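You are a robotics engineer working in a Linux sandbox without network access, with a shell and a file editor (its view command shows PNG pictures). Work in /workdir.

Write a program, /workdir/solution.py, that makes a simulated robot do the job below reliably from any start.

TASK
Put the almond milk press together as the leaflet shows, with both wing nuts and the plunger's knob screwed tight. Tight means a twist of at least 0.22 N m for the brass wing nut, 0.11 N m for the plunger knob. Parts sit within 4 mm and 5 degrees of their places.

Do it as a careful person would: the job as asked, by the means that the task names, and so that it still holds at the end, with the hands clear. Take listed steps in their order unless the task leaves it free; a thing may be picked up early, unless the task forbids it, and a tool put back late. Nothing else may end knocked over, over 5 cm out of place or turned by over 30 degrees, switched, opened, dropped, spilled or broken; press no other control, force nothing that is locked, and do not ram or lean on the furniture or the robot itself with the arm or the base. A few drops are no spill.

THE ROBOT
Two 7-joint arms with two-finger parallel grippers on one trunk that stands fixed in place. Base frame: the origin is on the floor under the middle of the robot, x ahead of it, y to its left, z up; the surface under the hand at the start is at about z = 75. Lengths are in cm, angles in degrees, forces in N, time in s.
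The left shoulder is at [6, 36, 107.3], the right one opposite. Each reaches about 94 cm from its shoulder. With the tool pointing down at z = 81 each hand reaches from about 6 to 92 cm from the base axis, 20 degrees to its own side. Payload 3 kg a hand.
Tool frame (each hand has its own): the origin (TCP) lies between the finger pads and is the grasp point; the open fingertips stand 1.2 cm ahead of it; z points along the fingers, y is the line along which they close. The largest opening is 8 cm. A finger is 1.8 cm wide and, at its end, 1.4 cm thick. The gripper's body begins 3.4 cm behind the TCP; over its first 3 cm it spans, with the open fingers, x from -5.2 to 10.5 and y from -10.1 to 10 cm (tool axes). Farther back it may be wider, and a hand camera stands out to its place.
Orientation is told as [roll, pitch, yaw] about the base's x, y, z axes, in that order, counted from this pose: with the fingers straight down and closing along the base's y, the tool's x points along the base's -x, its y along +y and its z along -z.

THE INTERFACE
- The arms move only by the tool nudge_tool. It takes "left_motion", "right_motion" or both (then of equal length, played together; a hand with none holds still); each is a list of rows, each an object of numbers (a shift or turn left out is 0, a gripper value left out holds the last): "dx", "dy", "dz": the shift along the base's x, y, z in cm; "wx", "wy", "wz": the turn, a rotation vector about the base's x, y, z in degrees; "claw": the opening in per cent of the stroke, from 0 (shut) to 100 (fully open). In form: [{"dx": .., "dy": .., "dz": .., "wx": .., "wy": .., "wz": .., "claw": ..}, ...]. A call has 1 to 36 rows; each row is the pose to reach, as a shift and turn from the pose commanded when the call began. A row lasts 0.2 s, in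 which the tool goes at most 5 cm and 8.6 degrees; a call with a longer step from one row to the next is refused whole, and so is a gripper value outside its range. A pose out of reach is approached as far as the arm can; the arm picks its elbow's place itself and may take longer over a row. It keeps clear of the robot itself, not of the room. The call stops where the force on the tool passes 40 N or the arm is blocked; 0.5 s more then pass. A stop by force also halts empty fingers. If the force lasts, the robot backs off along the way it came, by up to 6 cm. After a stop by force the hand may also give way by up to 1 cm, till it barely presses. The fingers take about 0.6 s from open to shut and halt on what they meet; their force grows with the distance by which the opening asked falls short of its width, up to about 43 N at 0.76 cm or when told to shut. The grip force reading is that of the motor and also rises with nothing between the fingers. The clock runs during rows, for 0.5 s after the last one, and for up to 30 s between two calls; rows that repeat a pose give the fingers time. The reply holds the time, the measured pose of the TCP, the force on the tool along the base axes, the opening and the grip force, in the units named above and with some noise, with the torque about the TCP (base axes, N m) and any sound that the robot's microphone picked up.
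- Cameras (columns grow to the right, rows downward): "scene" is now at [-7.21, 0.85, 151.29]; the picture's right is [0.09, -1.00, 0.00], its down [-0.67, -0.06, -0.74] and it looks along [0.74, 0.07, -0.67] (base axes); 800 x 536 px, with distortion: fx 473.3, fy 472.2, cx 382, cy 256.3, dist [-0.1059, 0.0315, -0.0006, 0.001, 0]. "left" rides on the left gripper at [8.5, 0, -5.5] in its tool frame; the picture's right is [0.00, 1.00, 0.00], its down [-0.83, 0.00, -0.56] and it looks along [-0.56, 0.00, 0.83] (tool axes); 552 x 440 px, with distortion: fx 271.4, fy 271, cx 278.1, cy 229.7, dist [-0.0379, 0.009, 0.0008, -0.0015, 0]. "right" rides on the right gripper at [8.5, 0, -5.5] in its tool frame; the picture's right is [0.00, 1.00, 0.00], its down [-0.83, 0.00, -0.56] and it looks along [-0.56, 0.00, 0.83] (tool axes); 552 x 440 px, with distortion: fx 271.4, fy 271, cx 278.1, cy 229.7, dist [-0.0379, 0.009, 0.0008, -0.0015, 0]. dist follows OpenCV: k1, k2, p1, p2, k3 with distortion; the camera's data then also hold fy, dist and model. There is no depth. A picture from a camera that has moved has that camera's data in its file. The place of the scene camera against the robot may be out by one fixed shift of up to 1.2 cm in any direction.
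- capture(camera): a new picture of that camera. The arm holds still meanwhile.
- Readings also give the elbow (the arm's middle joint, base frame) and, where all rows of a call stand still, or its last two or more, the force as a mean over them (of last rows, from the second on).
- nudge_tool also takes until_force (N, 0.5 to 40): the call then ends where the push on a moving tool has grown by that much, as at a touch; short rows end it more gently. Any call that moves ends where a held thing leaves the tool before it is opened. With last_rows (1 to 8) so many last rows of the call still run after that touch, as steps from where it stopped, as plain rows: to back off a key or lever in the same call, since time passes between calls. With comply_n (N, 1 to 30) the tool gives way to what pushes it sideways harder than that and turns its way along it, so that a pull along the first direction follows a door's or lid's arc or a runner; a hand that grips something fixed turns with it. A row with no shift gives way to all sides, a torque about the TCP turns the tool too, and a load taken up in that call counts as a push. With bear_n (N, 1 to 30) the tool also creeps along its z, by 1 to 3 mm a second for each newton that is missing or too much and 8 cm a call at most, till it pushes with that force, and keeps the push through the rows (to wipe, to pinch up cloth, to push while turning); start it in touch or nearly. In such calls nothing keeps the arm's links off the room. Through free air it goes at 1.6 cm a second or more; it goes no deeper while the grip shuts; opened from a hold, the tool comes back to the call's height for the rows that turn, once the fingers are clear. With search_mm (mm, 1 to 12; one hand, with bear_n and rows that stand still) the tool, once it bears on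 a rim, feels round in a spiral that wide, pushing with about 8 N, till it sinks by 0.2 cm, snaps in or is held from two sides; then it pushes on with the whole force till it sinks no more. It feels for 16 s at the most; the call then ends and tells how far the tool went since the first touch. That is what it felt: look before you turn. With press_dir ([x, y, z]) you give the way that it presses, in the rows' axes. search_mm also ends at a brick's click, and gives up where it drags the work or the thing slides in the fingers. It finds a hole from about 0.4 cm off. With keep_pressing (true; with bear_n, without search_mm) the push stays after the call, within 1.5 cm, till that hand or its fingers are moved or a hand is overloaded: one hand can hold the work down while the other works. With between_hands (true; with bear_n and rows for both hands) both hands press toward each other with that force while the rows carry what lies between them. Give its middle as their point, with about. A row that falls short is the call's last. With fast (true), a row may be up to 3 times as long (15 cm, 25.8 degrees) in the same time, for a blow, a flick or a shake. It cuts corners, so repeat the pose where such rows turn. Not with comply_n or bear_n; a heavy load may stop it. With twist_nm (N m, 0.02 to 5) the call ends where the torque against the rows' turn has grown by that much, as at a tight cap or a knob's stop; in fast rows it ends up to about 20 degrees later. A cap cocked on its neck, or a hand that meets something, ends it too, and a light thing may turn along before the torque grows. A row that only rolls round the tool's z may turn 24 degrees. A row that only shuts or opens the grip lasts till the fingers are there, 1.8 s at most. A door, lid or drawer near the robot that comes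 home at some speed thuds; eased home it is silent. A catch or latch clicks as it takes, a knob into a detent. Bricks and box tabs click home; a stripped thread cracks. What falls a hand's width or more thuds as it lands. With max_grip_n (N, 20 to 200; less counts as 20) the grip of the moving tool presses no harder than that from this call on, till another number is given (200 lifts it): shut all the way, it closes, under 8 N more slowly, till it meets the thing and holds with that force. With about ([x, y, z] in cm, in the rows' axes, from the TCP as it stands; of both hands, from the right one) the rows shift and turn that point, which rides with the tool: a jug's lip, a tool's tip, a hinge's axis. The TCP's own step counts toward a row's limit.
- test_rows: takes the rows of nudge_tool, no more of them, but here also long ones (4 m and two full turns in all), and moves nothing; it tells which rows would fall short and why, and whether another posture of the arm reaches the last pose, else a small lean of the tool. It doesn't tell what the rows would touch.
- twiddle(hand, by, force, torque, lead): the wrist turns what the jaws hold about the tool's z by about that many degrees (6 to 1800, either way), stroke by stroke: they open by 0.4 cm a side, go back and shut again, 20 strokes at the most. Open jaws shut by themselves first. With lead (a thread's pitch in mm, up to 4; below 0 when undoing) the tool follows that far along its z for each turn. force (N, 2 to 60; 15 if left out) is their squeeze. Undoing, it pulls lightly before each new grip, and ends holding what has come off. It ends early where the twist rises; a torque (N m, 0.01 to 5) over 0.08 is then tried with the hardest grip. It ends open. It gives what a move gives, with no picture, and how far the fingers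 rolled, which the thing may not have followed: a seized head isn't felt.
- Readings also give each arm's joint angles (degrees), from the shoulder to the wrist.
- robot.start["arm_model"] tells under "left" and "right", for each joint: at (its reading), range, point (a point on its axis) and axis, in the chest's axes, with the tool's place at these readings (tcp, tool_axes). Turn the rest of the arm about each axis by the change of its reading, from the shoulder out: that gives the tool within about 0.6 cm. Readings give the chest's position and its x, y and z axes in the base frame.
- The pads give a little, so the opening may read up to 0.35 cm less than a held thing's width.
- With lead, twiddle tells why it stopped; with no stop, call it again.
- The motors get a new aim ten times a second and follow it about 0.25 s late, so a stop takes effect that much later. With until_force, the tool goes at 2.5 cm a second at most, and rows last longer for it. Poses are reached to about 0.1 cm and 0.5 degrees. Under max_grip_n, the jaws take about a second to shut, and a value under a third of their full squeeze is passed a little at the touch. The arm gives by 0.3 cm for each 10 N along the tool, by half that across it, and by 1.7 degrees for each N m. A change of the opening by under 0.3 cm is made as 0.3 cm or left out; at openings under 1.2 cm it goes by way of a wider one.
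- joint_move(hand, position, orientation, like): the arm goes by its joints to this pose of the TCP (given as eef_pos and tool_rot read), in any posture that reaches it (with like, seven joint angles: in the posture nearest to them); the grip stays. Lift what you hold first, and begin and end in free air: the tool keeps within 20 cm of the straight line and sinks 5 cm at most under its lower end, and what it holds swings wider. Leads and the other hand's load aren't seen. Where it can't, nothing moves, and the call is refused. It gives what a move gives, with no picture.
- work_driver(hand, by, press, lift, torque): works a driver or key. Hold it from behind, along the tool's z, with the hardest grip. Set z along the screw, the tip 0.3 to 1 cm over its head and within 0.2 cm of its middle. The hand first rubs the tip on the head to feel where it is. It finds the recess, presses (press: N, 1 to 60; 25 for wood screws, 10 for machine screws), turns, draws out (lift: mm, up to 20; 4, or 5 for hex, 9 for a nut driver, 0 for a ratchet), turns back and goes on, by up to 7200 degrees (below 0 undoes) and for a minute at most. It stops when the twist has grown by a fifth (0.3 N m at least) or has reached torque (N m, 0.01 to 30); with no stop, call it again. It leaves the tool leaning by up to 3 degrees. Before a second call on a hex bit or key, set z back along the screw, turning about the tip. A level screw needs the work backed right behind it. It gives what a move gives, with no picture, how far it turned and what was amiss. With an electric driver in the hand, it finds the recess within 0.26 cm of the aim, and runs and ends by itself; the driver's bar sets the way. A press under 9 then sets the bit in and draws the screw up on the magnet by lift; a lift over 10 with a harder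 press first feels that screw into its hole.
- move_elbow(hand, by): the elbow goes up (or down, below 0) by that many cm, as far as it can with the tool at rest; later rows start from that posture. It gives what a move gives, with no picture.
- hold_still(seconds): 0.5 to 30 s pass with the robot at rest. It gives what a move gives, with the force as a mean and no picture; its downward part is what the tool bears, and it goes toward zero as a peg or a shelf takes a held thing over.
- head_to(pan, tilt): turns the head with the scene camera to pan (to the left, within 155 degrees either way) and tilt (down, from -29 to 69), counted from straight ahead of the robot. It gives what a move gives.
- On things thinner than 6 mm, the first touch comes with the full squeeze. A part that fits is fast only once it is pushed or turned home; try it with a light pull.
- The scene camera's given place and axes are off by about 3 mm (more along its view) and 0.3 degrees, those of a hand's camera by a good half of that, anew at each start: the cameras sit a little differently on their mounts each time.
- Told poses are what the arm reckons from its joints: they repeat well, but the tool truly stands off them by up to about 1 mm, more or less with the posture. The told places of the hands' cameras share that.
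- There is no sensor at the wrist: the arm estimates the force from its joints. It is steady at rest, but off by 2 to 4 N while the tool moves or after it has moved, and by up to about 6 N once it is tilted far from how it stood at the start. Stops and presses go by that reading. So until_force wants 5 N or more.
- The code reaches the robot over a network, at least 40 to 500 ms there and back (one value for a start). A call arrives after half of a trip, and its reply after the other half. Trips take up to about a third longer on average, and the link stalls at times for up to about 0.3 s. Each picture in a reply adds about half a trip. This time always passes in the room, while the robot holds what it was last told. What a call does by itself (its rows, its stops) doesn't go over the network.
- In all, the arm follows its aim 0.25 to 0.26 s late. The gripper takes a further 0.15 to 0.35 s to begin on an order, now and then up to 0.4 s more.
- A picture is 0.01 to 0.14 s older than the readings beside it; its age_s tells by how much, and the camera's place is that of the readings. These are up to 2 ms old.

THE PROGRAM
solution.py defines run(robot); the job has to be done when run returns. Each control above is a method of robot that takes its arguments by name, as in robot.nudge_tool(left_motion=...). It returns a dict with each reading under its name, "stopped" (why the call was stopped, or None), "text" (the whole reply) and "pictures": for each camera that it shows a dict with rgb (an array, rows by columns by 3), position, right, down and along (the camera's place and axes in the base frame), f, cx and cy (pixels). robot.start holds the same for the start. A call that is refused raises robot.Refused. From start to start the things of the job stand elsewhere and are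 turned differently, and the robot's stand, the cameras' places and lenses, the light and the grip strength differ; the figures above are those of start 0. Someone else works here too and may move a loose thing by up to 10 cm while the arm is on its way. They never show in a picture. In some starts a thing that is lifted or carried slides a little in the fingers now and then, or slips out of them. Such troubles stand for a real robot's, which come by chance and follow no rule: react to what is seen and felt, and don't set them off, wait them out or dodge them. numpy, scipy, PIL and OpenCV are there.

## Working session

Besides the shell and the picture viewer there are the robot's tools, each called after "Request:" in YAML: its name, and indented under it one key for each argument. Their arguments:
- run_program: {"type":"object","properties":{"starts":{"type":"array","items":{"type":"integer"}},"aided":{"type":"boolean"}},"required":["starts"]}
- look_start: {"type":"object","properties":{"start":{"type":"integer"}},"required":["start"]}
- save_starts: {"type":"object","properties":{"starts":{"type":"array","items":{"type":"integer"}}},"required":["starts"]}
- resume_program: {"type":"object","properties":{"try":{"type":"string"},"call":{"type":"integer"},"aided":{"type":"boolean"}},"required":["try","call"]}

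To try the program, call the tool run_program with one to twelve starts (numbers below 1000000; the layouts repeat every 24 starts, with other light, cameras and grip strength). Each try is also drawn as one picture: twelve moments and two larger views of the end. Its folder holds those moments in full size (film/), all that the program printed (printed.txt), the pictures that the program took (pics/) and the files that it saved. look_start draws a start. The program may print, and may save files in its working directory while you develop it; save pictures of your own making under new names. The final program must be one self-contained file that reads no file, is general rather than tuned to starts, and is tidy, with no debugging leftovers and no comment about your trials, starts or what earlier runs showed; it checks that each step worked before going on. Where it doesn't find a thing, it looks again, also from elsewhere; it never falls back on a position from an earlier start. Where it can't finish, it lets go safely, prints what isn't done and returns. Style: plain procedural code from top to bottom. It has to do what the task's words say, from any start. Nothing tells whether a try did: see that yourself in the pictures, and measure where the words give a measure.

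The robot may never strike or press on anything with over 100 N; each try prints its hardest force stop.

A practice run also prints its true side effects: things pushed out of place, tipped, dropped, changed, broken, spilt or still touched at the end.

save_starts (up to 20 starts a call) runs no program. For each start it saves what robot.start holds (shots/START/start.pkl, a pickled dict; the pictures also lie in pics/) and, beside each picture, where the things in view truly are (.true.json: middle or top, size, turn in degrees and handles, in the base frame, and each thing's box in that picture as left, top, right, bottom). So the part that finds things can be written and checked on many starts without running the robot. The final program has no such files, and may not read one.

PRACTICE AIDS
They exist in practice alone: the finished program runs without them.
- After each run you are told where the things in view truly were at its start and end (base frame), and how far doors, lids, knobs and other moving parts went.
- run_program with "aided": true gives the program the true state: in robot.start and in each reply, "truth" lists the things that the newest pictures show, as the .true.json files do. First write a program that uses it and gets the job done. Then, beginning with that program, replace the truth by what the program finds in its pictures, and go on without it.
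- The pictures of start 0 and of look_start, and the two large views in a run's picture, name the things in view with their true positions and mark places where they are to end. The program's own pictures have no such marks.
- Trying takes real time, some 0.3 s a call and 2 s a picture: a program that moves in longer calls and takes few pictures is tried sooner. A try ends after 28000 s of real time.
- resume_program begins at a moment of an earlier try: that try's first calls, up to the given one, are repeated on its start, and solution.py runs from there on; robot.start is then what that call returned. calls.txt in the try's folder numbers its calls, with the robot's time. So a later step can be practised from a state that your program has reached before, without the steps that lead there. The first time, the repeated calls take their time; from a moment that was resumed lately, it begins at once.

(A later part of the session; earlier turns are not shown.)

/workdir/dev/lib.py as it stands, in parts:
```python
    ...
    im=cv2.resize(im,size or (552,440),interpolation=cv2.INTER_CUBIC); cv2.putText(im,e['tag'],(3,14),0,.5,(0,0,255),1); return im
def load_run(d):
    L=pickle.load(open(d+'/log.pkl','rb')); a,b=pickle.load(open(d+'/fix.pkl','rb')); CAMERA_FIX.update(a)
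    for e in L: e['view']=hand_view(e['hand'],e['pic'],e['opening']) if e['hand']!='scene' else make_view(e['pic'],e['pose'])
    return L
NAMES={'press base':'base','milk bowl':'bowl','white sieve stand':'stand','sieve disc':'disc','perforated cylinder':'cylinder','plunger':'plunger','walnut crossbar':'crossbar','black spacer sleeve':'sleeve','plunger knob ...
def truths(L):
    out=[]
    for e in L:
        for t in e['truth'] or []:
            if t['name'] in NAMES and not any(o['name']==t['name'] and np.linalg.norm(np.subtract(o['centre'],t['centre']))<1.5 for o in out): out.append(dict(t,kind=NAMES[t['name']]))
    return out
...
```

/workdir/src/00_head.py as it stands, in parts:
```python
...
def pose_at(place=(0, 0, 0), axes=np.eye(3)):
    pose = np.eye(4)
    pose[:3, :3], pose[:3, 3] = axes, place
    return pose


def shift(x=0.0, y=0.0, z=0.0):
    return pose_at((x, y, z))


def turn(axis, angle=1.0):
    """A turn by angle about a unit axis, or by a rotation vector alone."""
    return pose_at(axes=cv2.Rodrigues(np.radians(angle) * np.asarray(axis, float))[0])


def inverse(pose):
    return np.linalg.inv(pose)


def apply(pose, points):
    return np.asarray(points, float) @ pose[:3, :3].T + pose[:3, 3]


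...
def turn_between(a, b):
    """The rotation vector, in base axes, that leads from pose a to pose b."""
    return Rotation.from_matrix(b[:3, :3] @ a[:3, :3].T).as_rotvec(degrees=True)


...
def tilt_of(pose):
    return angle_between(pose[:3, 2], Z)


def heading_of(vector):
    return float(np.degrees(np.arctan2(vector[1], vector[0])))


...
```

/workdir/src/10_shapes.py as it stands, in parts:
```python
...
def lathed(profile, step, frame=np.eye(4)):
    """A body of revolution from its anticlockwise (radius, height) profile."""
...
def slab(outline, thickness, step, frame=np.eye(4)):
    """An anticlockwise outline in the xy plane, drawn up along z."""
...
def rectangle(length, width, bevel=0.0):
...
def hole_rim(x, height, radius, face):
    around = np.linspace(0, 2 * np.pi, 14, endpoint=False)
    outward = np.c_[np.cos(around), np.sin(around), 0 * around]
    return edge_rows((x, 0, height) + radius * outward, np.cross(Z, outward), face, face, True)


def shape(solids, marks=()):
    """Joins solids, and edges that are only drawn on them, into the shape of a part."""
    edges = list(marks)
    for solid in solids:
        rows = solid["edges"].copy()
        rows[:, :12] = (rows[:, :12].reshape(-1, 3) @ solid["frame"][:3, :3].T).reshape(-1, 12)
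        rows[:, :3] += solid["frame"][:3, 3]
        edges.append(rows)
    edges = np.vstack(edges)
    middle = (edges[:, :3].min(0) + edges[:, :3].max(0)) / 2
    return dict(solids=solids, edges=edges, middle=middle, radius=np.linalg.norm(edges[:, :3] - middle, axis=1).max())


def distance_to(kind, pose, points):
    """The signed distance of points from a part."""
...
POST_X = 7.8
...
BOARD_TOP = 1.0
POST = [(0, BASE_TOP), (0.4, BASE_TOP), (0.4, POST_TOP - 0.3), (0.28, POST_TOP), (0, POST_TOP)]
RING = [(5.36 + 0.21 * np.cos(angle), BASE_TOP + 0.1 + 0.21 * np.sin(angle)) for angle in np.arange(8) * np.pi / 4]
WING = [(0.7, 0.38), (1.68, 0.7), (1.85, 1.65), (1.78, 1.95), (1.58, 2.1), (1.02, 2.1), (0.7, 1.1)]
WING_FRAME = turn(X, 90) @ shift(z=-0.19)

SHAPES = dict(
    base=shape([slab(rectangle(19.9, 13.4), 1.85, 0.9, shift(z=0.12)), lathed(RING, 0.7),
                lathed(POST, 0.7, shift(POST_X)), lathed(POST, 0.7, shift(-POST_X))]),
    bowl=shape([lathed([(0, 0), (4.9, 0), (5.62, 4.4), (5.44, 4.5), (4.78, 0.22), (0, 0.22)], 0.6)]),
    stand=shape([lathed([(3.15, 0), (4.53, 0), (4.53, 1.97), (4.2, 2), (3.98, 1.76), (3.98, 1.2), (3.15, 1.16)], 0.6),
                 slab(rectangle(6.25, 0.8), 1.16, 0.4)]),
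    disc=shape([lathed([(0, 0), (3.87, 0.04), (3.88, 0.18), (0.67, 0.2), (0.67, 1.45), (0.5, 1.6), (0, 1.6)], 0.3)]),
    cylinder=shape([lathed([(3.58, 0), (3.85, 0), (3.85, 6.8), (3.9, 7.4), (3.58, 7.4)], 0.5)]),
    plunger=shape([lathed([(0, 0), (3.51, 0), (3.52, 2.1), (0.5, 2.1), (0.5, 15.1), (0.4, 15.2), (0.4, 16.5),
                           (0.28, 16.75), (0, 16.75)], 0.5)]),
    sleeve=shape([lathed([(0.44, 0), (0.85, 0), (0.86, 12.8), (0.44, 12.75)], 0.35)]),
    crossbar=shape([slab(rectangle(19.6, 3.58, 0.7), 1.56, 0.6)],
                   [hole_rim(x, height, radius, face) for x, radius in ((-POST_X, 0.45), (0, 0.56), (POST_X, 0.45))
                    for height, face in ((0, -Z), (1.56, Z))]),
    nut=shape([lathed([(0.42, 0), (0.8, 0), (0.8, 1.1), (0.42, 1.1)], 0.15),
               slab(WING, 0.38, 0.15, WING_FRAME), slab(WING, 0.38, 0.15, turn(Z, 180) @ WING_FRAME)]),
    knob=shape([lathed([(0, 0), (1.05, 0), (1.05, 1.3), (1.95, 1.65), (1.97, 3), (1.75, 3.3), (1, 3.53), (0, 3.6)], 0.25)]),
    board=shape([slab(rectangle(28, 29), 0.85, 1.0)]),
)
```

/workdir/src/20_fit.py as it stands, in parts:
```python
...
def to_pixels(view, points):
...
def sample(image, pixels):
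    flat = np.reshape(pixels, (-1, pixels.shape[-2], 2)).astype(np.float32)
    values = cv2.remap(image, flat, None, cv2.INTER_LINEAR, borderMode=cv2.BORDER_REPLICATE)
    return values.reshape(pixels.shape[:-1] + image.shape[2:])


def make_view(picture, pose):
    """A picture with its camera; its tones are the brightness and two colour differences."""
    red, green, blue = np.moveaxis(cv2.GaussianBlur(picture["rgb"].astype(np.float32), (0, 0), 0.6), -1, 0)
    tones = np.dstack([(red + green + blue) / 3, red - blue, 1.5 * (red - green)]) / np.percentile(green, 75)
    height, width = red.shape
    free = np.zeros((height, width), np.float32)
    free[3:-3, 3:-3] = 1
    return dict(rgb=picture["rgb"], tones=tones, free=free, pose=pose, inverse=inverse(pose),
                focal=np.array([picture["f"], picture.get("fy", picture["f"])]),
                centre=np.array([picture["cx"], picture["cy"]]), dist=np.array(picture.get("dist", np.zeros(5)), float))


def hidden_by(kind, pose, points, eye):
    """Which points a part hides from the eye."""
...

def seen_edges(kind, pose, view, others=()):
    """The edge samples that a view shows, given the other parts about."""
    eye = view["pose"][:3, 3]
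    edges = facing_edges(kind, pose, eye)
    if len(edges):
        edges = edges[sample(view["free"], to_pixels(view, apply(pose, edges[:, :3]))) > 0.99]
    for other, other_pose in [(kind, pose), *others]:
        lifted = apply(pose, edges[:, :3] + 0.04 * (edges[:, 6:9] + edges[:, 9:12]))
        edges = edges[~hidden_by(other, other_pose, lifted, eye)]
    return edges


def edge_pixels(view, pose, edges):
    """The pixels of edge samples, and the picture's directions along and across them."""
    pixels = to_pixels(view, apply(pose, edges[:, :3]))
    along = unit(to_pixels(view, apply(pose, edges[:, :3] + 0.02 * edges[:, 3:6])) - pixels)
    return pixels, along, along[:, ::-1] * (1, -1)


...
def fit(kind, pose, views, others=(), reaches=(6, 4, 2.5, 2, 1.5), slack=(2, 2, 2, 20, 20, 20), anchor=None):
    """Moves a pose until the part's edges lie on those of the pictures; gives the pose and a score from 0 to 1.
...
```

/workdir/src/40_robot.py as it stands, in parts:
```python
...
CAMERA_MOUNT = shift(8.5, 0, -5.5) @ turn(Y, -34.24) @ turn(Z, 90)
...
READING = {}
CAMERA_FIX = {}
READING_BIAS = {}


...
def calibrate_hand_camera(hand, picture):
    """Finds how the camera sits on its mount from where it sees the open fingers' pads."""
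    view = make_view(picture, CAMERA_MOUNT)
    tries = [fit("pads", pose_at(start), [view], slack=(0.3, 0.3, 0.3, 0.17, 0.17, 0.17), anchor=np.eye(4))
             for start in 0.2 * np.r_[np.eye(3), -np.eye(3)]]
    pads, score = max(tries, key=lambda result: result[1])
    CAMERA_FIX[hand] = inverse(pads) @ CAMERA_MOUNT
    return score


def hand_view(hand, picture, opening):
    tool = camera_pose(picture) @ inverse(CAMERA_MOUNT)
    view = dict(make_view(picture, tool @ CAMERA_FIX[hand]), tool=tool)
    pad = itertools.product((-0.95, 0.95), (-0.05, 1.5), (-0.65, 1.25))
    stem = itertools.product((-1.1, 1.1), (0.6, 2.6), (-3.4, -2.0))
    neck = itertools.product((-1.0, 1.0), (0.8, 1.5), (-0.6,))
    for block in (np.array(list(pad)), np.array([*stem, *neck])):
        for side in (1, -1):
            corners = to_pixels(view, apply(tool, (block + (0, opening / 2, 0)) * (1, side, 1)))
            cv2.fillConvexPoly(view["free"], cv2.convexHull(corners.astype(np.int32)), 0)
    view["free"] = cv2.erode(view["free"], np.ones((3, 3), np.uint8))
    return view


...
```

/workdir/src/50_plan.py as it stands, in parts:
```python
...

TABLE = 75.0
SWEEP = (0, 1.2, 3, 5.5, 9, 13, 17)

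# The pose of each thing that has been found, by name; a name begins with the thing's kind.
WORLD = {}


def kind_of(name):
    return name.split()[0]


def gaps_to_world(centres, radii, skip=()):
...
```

```bash
cd /workdir; python3 - <<'E'
s=open('src/10_shapes.py').read()
s=s.replace('''def shape(solids, marks=()):
    """Joins solids, and edges that are only drawn on them, into the shape of a part."""''','''def shape(solids, marks=(), colour=None, core=()):
    """Joins solids, and edges that are only drawn on them, into a part that shows its colour at the core points."""''')
s=s.replace('''    return dict(solids=solids, edges=edges, middle=middle, radius=np.linalg.norm(edges[:, :3] - middle, axis=1).max())
''','''    return dict(solids=solids, edges=edges, colour=colour, core=np.reshape(core, (-1, 3)).astype(float), middle=middle,
                radius=np.linalg.norm(edges[:, :3] - middle, axis=1).max())


def lattice(xs, ys, zs):
    return np.array(list(itertools.product(xs, ys, zs)), float)


def circle(radius, height, count=8):
    around = np.arange(count) * 2 * np.pi / count
    return np.c_[radius * np.cos(around), radius * np.sin(around), np.full(count, height)]
''')
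s=s.replace('''    around = np.linspace(0, 2 * np.pi, 14, endpoint=False)
    outward = np.c_[np.cos(around), np.sin(around), 0 * around]
''','''    outward = circle(1, 0, 14)
''')
a=s.index('SHAPES = dict(')
s=s[:a]+'''SHAPES = dict(
    base=shape([slab(rectangle(19.9, 13.4), 1.85, 0.9, shift(z=0.12)), lathed(RING, 0.7),
                lathed(POST, 0.7, shift(POST_X)), lathed(POST, 0.7, shift(-POST_X))],
               colour="beech", core=lattice((-8.8, -6.2, 6.2, 8.8), (-5.5, -3.8, 3.8, 5.5), (1.9,))),
    bowl=shape([lathed([(0, 0), (4.9, 0), (5.62, 4.4), (5.44, 4.5), (4.78, 0.22), (0, 0.22)], 0.6)]),
    stand=shape([lathed([(3.15, 0), (4.53, 0), (4.53, 1.97), (4.2, 2), (3.98, 1.76), (3.98, 1.2), (3.15, 1.16)], 0.6),
                 slab(rectangle(6.25, 0.8), 1.16, 0.4)], colour="pale", core=circle(3.9, 1.1)),
    disc=shape([lathed([(0, 0), (3.87, 0.04), (3.88, 0.18), (0.67, 0.2), (0.67, 1.45), (0.5, 1.6), (0, 1.6)], 0.3)],
               colour="pale", core=np.r_[circle(3.4, 0.1), circle(1.2, 0.1, 4)]),
    cylinder=shape([lathed([(3.58, 0), (3.85, 0), (3.85, 6.8), (3.9, 7.4), (3.58, 7.4)], 0.5)]),
    plunger=shape([lathed([(0, 0), (3.51, 0), (3.52, 2.1), (0.5, 2.1), (0.5, 15.1), (0.4, 15.2), (0.4, 16.5),
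                           (0.28, 16.75), (0, 16.75)], 0.5)], colour="pale", core=circle(2.6, 1.5)),
    sleeve=shape([lathed([(0.44, 0), (0.85, 0), (0.86, 12.8), (0.44, 12.75)], 0.35)],
                 colour="black", core=lattice((0,), (0,), np.linspace(0.8, 12, 8))),
    crossbar=shape([slab(rectangle(19.6, 3.58, 0.7), 1.56, 0.6)],
                   [hole_rim(x, height, radius, face) for x, radius in ((-POST_X, 0.45), (0, 0.56), (POST_X, 0.45))
                    for height, face in ((0, -Z), (1.56, Z))],
                   colour="walnut", core=lattice((-8.8, -5.5, -2, 2, 5.5, 8.8), (-1, 1), (0.8,))),
    nut=shape([lathed([(0.42, 0), (0.8, 0), (0.8, 1.1), (0.42, 1.1)], 0.15),
               slab(WING, 0.38, 0.15, WING_FRAME), slab(WING, 0.38, 0.15, turn(Z, 180) @ WING_FRAME)],
              colour="brass", core=np.r_[circle(0.55, 0.3, 4), lattice((-1.35, 1.35), (0,), (0.9, 1.35, 1.8))]),
    knob=shape([lathed([(0, 0), (1.05, 0), (1.05, 1.3), (1.95, 1.65), (1.97, 3), (1.75, 3.3), (1, 3.53), (0, 3.6)], 0.25)],
               colour="walnut", core=np.r_[circle(1.4, 2.4, 6), circle(0.5, 0.5, 3), circle(0.5, 3.1, 3)]),
    board=shape([slab(rectangle(28, 29), 0.85, 1.0)],
                colour="bamboo", core=lattice((-13, -4, 4, 13), (-13.5, -4, 4, 13.5), (0.9,))),
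)

# The range of each colour in log red/green, log green/blue and log brightness against the picture's.
COLOURS = dict(beech=((0.21, 0.28), (0.24, 0.42), (-0.8, 0.2)), bamboo=((0.13, 0.195), (0.24, 0.44), (-0.9, 0.3)),
               walnut=((0.24, 0.42), (0.1, 0.28), (-1.8, -0.55)), brass=((0.08, 0.55), (0.55, 9), (-2, 1)),
               black=((-0.05, 0.16), (-0.08, 0.22), (-9, -1.05)), pale=((-0.04, 0.06), (-0.05, 0.1), (-1, 1)))
'''
open('src/10_shapes.py','w').write(s)

s=open('src/20_fit.py').read()
s=s.replace('''def make_view(picture, pose):
    """A picture with its camera; its tones are the brightness and two colour differences."""
    red, green, blue = np.moveaxis(cv2.GaussianBlur(picture["rgb"].astype(np.float32), (0, 0), 0.6), -1, 0)
    tones = np.dstack([(red + green + blue) / 3, red - blue, 1.5 * (red - green)]) / np.percentile(green, 75)
''','''def colour_cast(rgb):
    """The colour that grey things have in a picture."""
    pixels, cast = rgb[::3, ::3].reshape(-1, 3) + 1.0, np.ones(3)
    pixels = pixels[(pixels[:, 1] > np.percentile(pixels[:, 1], 40)) & (pixels.max(1) < 250)]
    for share in (70, 50, 35):
        saturation = (pixels / cast).max(1) / (pixels / cast).min(1)
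        greys = pixels[saturation <= np.percentile(saturation, share)]
        cast = np.median(greys / greys[:, 1:2], 0)
    return cast


def make_view(picture, pose, cast=1.0):
    """A picture with its camera; its tones are the brightness and two colour differences."""
    smooth = cv2.GaussianBlur(((picture["rgb"] + 1.0) / cast).astype(np.float32), (0, 0), 0.6)
    red, green, blue = np.moveaxis(smooth / np.float32(np.percentile(smooth[..., 1], 75)), -1, 0)
    tones = np.dstack([(red + green + blue) / 3, red - blue, 1.5 * (red - green)])
    hues = np.log(np.dstack([red / green, green / blue, green]))
''')
s=s.replace('''dict(rgb=picture["rgb"], tones=tones, free=free,''','''dict(rgb=picture["rgb"], tones=tones, hues=hues, free=free,''')
s+='''

def colour_match(hues, colour):
    low, high = np.array(COLOURS[colour], np.float32).T
    outside = np.maximum(np.maximum(low - hues, hues - high), 0) / np.float32([0.03, 0.06, 0.25])
    return np.exp(-np.sum(outside ** 2, -1))


def colour_score(kind, pose, views, others=()):
    """From 0 to 1: whether the views show the part's colour where it would be."""
    matches = []
    for view in views if SHAPES[kind]["colour"] else ():
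        points = apply(pose, SHAPES[kind]["core"])
        pixels = to_pixels(view, points)
        seen = sample(view["free"], pixels) > 0.99
        for other, other_pose in others:
            seen &= ~hidden_by(other, other_pose, points, view["pose"][:3, 3])
        matches.extend(colour_match(sample(view["hues"], pixels), SHAPES[kind]["colour"])[seen])
    return float(np.mean(matches)) if matches else 1.0
'''
open('src/20_fit.py','w').write(s)

s=open('src/40_robot.py').read()
s=s.replace("CAMERA_FIX = {}\n","CAMERA_FIX = {}\nCOLOUR_CAST = {}\n")
s=s.replace("    CAMERA_FIX[hand] = inverse(pads) @ CAMERA_MOUNT\n","    CAMERA_FIX[hand] = inverse(pads) @ CAMERA_MOUNT\n    COLOUR_CAST[hand] = colour_cast(picture[\"rgb\"])\n")
s=s.replace("make_view(picture, tool @ CAMERA_FIX[hand])","make_view(picture, tool @ CAMERA_FIX[hand], COLOUR_CAST[hand])")
open('src/40_robot.py','w').write(s)
s=open('dev/lib.py').read()
s=s.replace("""def load_run(d):
    L=pickle.load(open(d+'/log.pkl','rb')); a,b=pickle.load(open(d+'/fix.pkl','rb')); CAMERA_FIX.update(a)
""","""def load_run(d):
    L=pickle.load(open(d+'/log.pkl','rb')); a,b=pickle.load(open(d+'/fix.pkl','rb'))[:2]; CAMERA_FIX.update(a)
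    for e in L[::-1]:
        if e['hand']!='scene': COLOUR_CAST[e['hand']]=colour_cast(e['pic']['rgb'])
""")
open('dev/lib.py','w').write(s)
E
cat > src/45_find.py <<'E'


# ---------------------------------------------------------------- finding things on the table

TABLE = 75.0
EDGE_WAYS = 8

# The pose of each thing that has been found, by name; a name begins with the thing's kind.
WORLD = {}

# How each kind may lie: its tilts about its own x, and the turn after which it looks the same.
AS_LAID_OUT = dict(board=[(0, 90)], base=[(0, 180)], crossbar=[(0, 180)], nut=[(90, 360), (122, 360)],
                   knob=[(0, 0), (180, 0), (105, 360)])
AS_FALLEN = dict(bowl=[(180, 0)], stand=[(180, 0)], disc=[(158, 360)], cylinder=[(180, 0), (90, 360)],
                 plunger=[(104, 360)], sleeve=[(90, 180)], crossbar=[(90, 180)], nut=[(0, 180), (180, 180)])


def kind_of(name):
    return name.split()[0]


def middle_of(name):
    return apply(WORLD[name], SHAPES[kind_of(name)]["middle"])


def things_near(point, reach, skip=()):
    return [(kind_of(name), pose) for name, pose in WORLD.items() if name not in skip and kind_of(name) != "board"
            and np.linalg.norm(middle_of(name) - point) < reach + SHAPES[kind_of(name)]["radius"]]


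def level_at(points):
    """The height of the table, or of a board on it, under points."""
    level = np.full(np.shape(points)[:-1], TABLE)
    for name in WORLD:
        if kind_of(name) == "board":
            level[distance_to("board", WORLD[name], np.array(points) * (1, 1, 0) + (0, 0, TABLE + 0.5)) < 0] += BOARD_TOP
    return np.minimum(level, TABLE + BOARD_TOP)


def lying(kind, axes):
    """The pose with these axes in which a part rests on the plane z = 0, its middle over the origin."""
    x, y, _ = apply(axes, SHAPES[kind]["middle"])
    return shift(-x, -y, -apply(axes, SHAPES[kind]["edges"][:, :3])[:, 2].min()) @ axes


def resting_poses(kind, fallen):
    step = min(20, 65 / SHAPES[kind]["radius"])
    ways = AS_LAID_OUT.get(kind, [(0, 0)]) + (AS_FALLEN.get(kind, []) if fallen else [])
    poses = [lying(kind, turn(Z, heading) @ turn(X, tilt))
             for tilt, period in ways for heading in np.arange(0, max(period, 1), step)]
    if kind == "plunger":
        poses += [shift(z=-0.1) @ lying(kind, turn(Z, heading) @ turn(X, 9)) for heading in range(0, 360, 45)]
    return poses


def search_maps(view):
    """Pictures without distortion: one of the edges for each way they may run, one for each colour, and the mask."""
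    if "maps" not in view:
        by_x, by_y = (cv2.Sobel(view["tones"], -1, *order, scale=0.125) for order in ((1, 0), (0, 1)))
        doubled = np.sum(by_x ** 2 - by_y ** 2 + 2j * by_x * by_y, -1)
        edges = doubled / (np.sum(by_x ** 2 + by_y ** 2, -1) + 0.03 ** 2)
        maps = []
        for way in range(EDGE_WAYS):
            along = np.real(edges * np.exp(-2j * np.pi * way / EDGE_WAYS)).astype(np.float32)
            along = cv2.GaussianBlur(cv2.dilate(np.maximum(2 * along - np.abs(edges), 0), np.ones((3, 3))), (0, 0), 0.8)
            maps.append(along - 0.6 * cv2.GaussianBlur(along, (0, 0), 6))
        maps += [colour_match(view["hues"], colour) for colour in COLOURS] + [1]
        lens = np.diag(np.r_[view["focal"], 1]) + np.outer(np.r_[view["centre"], 0], Z)
        table = cv2.initUndistortRectifyMap(lens, view["dist"], None, lens, view["free"].shape[::-1], cv2.CV_32FC1)
        view["maps"] = np.array([cv2.remap(np.float32(layer * view["free"]), *table, cv2.INTER_LINEAR) for layer in maps])
        view["maps"][:, [0, -1]] = view["maps"][:, :, [0, -1]] = 0
    return view["maps"]


def read_maps(view, places, points, layers):
    """What the maps hold at points set off from each of some places, and whether the view shows them."""
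    maps = search_maps(view)
    local = np.float32(apply(view["inverse"], places))[:, None] + np.float32(points @ view["pose"][:3, :3])
    pixels = local[..., :2] / np.maximum(local[..., 2:], 1) * np.float32(view["focal"]) + np.float32(view["centre"] + 0.5)
    columns, rows = (np.clip(pixels[..., axis], 0, maps.shape[2 - axis] - 1).astype(int) for axis in (0, 1))
    return maps[layers, rows, columns], maps[-1, rows, columns]


def views_of(point, views, count):
    """The nearest views that have a point in their picture."""
    showing = [view for view in views if np.all(np.abs(to_pixels(view, point) / view["centre"] - 1) < 0.97)]
    return sorted(showing, key=lambda view: np.linalg.norm(view["pose"][:3, 3] - point))[:count]


def colour_at(kind, places, points, views):
    layer = EDGE_WAYS + list(COLOURS).index(SHAPES[kind]["colour"])
    match, seen = np.sum([read_maps(view, places, points, layer) for view in views], (0, 3))
    return match / (seen + 0.3)


def edges_at(kind, places, pose, views):
    match = seen = 0
    placed = pose_at(places.mean(0)) @ pose
    for view in views:
        edges = seen_edges(kind, placed, view, masked=False)
        edges = edges[np.linspace(0, len(edges) - 1, 70).astype(int)]
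        across = edge_pixels(view, placed, edges)[2]
        ways = np.round(np.arctan2(across[:, 1], across[:, 0]) / np.pi * EDGE_WAYS).astype(int) % EDGE_WAYS
        match, seen = np.sum(read_maps(view, places, apply(pose, edges[:, :3]), ways), 2) + (match + 0 * places[:, 0],
                                                                                              seen + 0 * places[:, 0])
    return match / (seen + 20)


def likely_poses(kind, views, area, fallen, count):
    """Tries the part at every place of an area (two corners) in every way it may lie; gives the best few poses."""
    form, poses, found = SHAPES[kind], resting_poses(kind, fallen), []
    step, side = (0.7, 14) if kind == "board" else (0.4, 12)
    for x, y in itertools.product(*(np.arange(low, high, side) for low, high in zip(*area))):
        places = lattice(np.arange(x, min(x + side, area[1][0]), step), np.arange(y, min(y + side, area[1][1]), step), (0,))
        places[:, 2] = TABLE if kind in ("board", "base") else level_at(places)
        near = views_of(places.mean(0), views, 4)
        if near and form["colour"] and kind not in ("board", "base"):
            middles = np.unique(np.round([apply(pose, form["core"].mean(0)) * (0, 0, 1) for pose in poses]), axis=0)
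            places = places[np.max([colour_at(kind, places, middle[None], near) for middle in middles], 0) > 0.15]
        for pose in poses if near and len(places) else ():
            colour = colour_at(kind, places, apply(pose, form["core"]), near) if form["colour"] else np.ones(len(places))
            coloured = colour > max(0.3, 0.7 * colour.max())
            if coloured.any():
                scores = edges_at(kind, places[coloured], pose, near) * colour[coloured]
                found += [(scores[index], pose_at(places[coloured][index]) @ pose) for index in np.argsort(-scores)[:12]]
    best = []
    for _, pose in sorted(found, key=lambda entry: -entry[0]):
        middle = apply(pose, form["middle"])
        alike = [other for other in best if np.linalg.norm(apply(other, form["middle"]) - middle) < 0.6 * form["radius"]]
        if len(best) < count and len(alike) < 3 and all(np.linalg.norm(turn_between(other, pose)) > 25 for other in alike):
            best.append(pose)
    return best


def judged_fit(name, pose, views, **options):
    """Fits a thing with the others in the way; gives its pose and a score for its edges and colour."""
    kind = kind_of(name)
    others = things_near(apply(pose, SHAPES[kind]["middle"]), 15, [name])
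    pose, score = fit(kind, pose, views, others, **options)
    return pose, score * min(1.0, 0.2 + colour_score(kind, pose, views, others))


def stands_free(name, pose):
    """Whether a thing at this pose would be clear of all others."""
    points = apply(pose, SHAPES[kind_of(name)]["edges"][::5, :3])
    return all(np.mean(distance_to(kind, other, points) < 0.2) < 0.12
               for kind, other in [(kind_of(key), WORLD[key]) for key in WORLD if key != name]
               if (kind == "board") == (kind_of(name) == "board"))


def find(name, views, area, fallen=False):
    """The best pose for a thing in an area, and its score."""
    kind, results = kind_of(name), [(None, 0.0)]
    slack = (2, 2, 0.02, 0.1, 0.1, 10) if kind in ("board", "base") else (1, 1, 0.15, 3, 3, 20)
    for pose in likely_poses(kind, views, area, fallen, 9):
        near = views_of(apply(pose, SHAPES[kind]["middle"]), views, 4)
        for heading in range(0, 180, 30) if kind == "stand" and stands_free(name, pose) else (0,):
            result = judged_fit(name, pose @ turn(Z, heading), near, reaches=(4, 2.5, 1.5), slack=slack)
            if stands_free(name, result[0]):
                results.append(result)
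    return max(results, key=lambda result: result[1])
E
python3 - <<'E'
s=open('/workdir/src/20_fit.py').read()
s=s.replace('''def seen_edges(kind, pose, view, others=()):''','''def seen_edges(kind, pose, view, others=(), masked=True):''').replace("    if len(edges):\n        edges = edges[sample","    if masked and len(edges):\n        edges = edges[sample")
open('/workdir/src/20_fit.py','w').write(s)
s=open('/workdir/src/50_plan.py').read()
s=s.replace('''TABLE = 75.0
''','').replace('''
# The pose of each thing that has been found, by name; a name begins with the thing's kind.
WORLD = {}


def kind_of(name):
    return name.split()[0]
''','')
open('/workdir/src/50_plan.py','w').write(s)
E
cat > dev/t6.py <<'E'
from lib import *
for d in sorted(glob.glob('../runs/016*'))[int(sys.argv[1]):int(sys.argv[2])]:
    L=load_run(d); T=truths(L); V=[e['view'] for e in L]; WORLD.clear(); out=[]
    for name in ('base','board 1','board 2','sleeve 1','sleeve 2','crossbar','bowl','cylinder','plunger','stand','disc','knob','nut 1','nut 2'):
        t0=time.time(); k=kind_of(name)
        if k=='base': area=((55,-25),(88,20))
        else:
            x,y=WORLD['base'][:2,3]
            area=((x-24,y-66),(x+20,y+66)) if k!='board' else ((x-7,y+(30 if name[-1]=='1' else -30)-7),(x+7,y+(30 if name[-1]=='1' else -30)+7))
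        p,sc=find(name,V,area)
        if p is None: out.append(name+' NONE'); continue
        WORLD[name]=p; c=middle_of(name)
        t=min((t for t in T if t['kind']==k),key=lambda t:np.linalg.norm(c[:2]-t['centre'][:2]))
        e=np.linalg.norm((c-t['centre'])[:2 if k=='board' else 3]); per={'base':180,'board':90,'stand':180,'crossbar':180,'nut':180}.get(k)
        dy=(heading_of(p[:3,0])-t['yaw']+per/2)%per-per/2 if per else 0; dt=tilt_of(p)-t['tilt']
        out.append('%s %.2f%s (%.0fs)'%(name,sc,' !!e%.1f y%.0f t%.0f/%d'%(e,dy,dt,t['tilt']) if e>.4 or abs(dy)>4 or abs(dt)>4 else '',time.time()-t0))
    print(d[-8:],'; '.join(out),flush=True)
E
cd dev; (python3 t6.py 0 2 & python3 t6.py 6 8; wait)
```

```text
6_start2 base 0.58 (16s); board 1 0.46 (1s); board 2 0.39 (0s); sleeve 1 0.85 (0s); sleeve 2 0.81 (0s); crossbar 0.75 (1s); bowl 0.63 (1s); cylinder 0.66 (1s); plunger 0.65 (6s); stand 0.77 (2s); disc 0.73 (1s); knob 0.86 (1s); nut 1 0.53 (1s); nut 2 0.48 (1s)
6_start0 base 0.73 (17s); board 1 0.60 (0s); board 2 0.22 !!e5.4 y-6 t0/0 (0s); sleeve 1 0.88 (0s); sleeve 2 0.87 (0s); crossbar 0.82 (1s); bowl 0.60 (1s); cylinder 0.33 !!e1.1 y0 t1/0 (1s); plunger 0.33 !!e1.7 y0 t-11/12 (6s); stand 0.74 (3s); disc 0.71 (1s); knob 0.77 (2s); nut 1 0.40 !!e0.3 y6 t-0/90 (1s); nut 2 0.29 !!e0.2 y5 t0/88 (2s)
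_start21 base 0.66 (14s); board 1 0.40 (0s); board 2 0.45 !!e0.7 y0 t0/0 (0s); sleeve 1 0.89 (0s); sleeve 2 0.85 (0s); crossbar 0.67 (1s); bowl 0.58 (1s); cylinder 0.54 (1s); plunger 0.72 (6s); stand 0.63 (2s); disc 0.83 (1s); knob 0.84 (1s); nut 1 0.53 (2s); nut 2 0.52 (2s)
_start11 base 0.60 (15s); board 1 0.40 (0s); board 2 0.40 !!e0.6 y0 t0/0 (1s); sleeve 1 0.89 (0s); sleeve 2 0.76 (0s); crossbar 0.84 (1s); bowl 0.63 (1s); cylinder 0.70 (1s); plunger 0.54 (6s); stand 0.71 (2s); disc 0.66 !!e0.5 y0 t-1/9 (1s); knob 0.88 (2s); nut 1 0.60 (1s); nut 2 0.43 (1s)
```

```bash
cd /workdir && ls -la . src dev && wc -l src/*.py dev/*.py
```

```text
.:
total 80
drwxr-xr-x  8 agent agent  4096 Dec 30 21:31 .
drwxr-xr-x 22 root  root   4096 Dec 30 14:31 ..
drwxr-xr-x  2 agent agent  4096 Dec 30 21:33 dev
drwxr-xr-x  2 agent agent  4096 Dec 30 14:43 pics
drwxr-xr-x 27 agent agent  4096 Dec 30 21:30 runs
drwxr-xr-x 26 agent agent  4096 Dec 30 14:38 shots
-rw-r--r--  1 agent agent 41434 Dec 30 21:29 solution.py
drwxr-xr-x  2 agent agent  4096 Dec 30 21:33 src
drwxr-xr-x  3 agent agent  4096 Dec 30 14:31 start0

dev:
total 80
drwxr-xr-x 2 agent agent 4096 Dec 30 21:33 .
drwxr-xr-x 8 agent agent 4096 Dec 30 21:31 ..
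-rw-r--r-- 1 agent agent 1547 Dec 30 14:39 base.py
-rwxr-xr-x 1 agent agent  150 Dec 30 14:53 build.sh
-rw-r--r-- 1 agent agent 1246 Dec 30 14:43 geo.py
-rw-r--r-- 1 agent agent 3238 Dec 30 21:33 lib.py
-rwxr-xr-x 1 agent agent  310 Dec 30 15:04 mk.sh
-rw-r--r-- 1 agent agent  987 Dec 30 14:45 ortho.py
-rw-r--r-- 1 agent agent  736 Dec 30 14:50 t1.py
-rw-r--r-- 1 agent agent 1946 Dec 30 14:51 t2.py
-rw-r--r-- 1 agent agent  972 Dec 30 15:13 t3.py
-rw-r--r-- 1 agent agent 2371 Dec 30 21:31 t4.py
-rw-r--r-- 1 agent agent 1605 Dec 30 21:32 t5.py
-rw-r--r-- 1 agent agent 1264 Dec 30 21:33 t6.py
-rw-r--r-- 1 agent agent  638 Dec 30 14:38 truth.py
-rw-r--r-- 1 agent agent 2974 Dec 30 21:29 x0.py
-rw-r--r-- 1 agent agent 4947 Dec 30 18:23 x1.py
-rw-r--r-- 1 agent agent 3347 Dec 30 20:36 x2.py
-rw-r--r-- 1 agent agent  643 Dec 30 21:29 x3.py

src:
total 72
drwxr-xr-x 2 agent agent 4096 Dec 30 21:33 .
drwxr-xr-x 8 agent agent 4096 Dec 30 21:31 ..
-rw-r--r-- 1 agent agent 1984 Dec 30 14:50 00_head.py
-rw-r--r-- 1 agent agent 9366 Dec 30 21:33 10_shapes.py
-rw-r--r-- 1 agent agent 8917 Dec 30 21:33 20_fit.py
-rw-r--r-- 1 agent agent 4105 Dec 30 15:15 30_arm.py
-rw-r--r-- 1 agent agent 5033 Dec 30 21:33 40_robot.py
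-rw-r--r-- 1 agent agent 8655 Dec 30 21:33 45_find.py
-rw-r--r-- 1 agent agent 6496 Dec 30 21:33 50_plan.py
   71 src/00_head.py
  170 src/10_shapes.py
  172 src/20_fit.py
   80 src/30_arm.py
  121 src/40_robot.py
  161 src/45_find.py
  134 src/50_plan.py
   35 dev/base.py
   24 dev/geo.py
   49 dev/lib.py
   15 dev/ortho.py
   11 dev/t1.py
   39 dev/t2.py
   17 dev/t3.py
   37 dev/t4.py
   25 dev/t5.py
   17 dev/t6.py
   14 dev/truth.py
   54 dev/x0.py
   69 dev/x1.py
   51 dev/x2.py
   11 dev/x3.py
 1377 total
```

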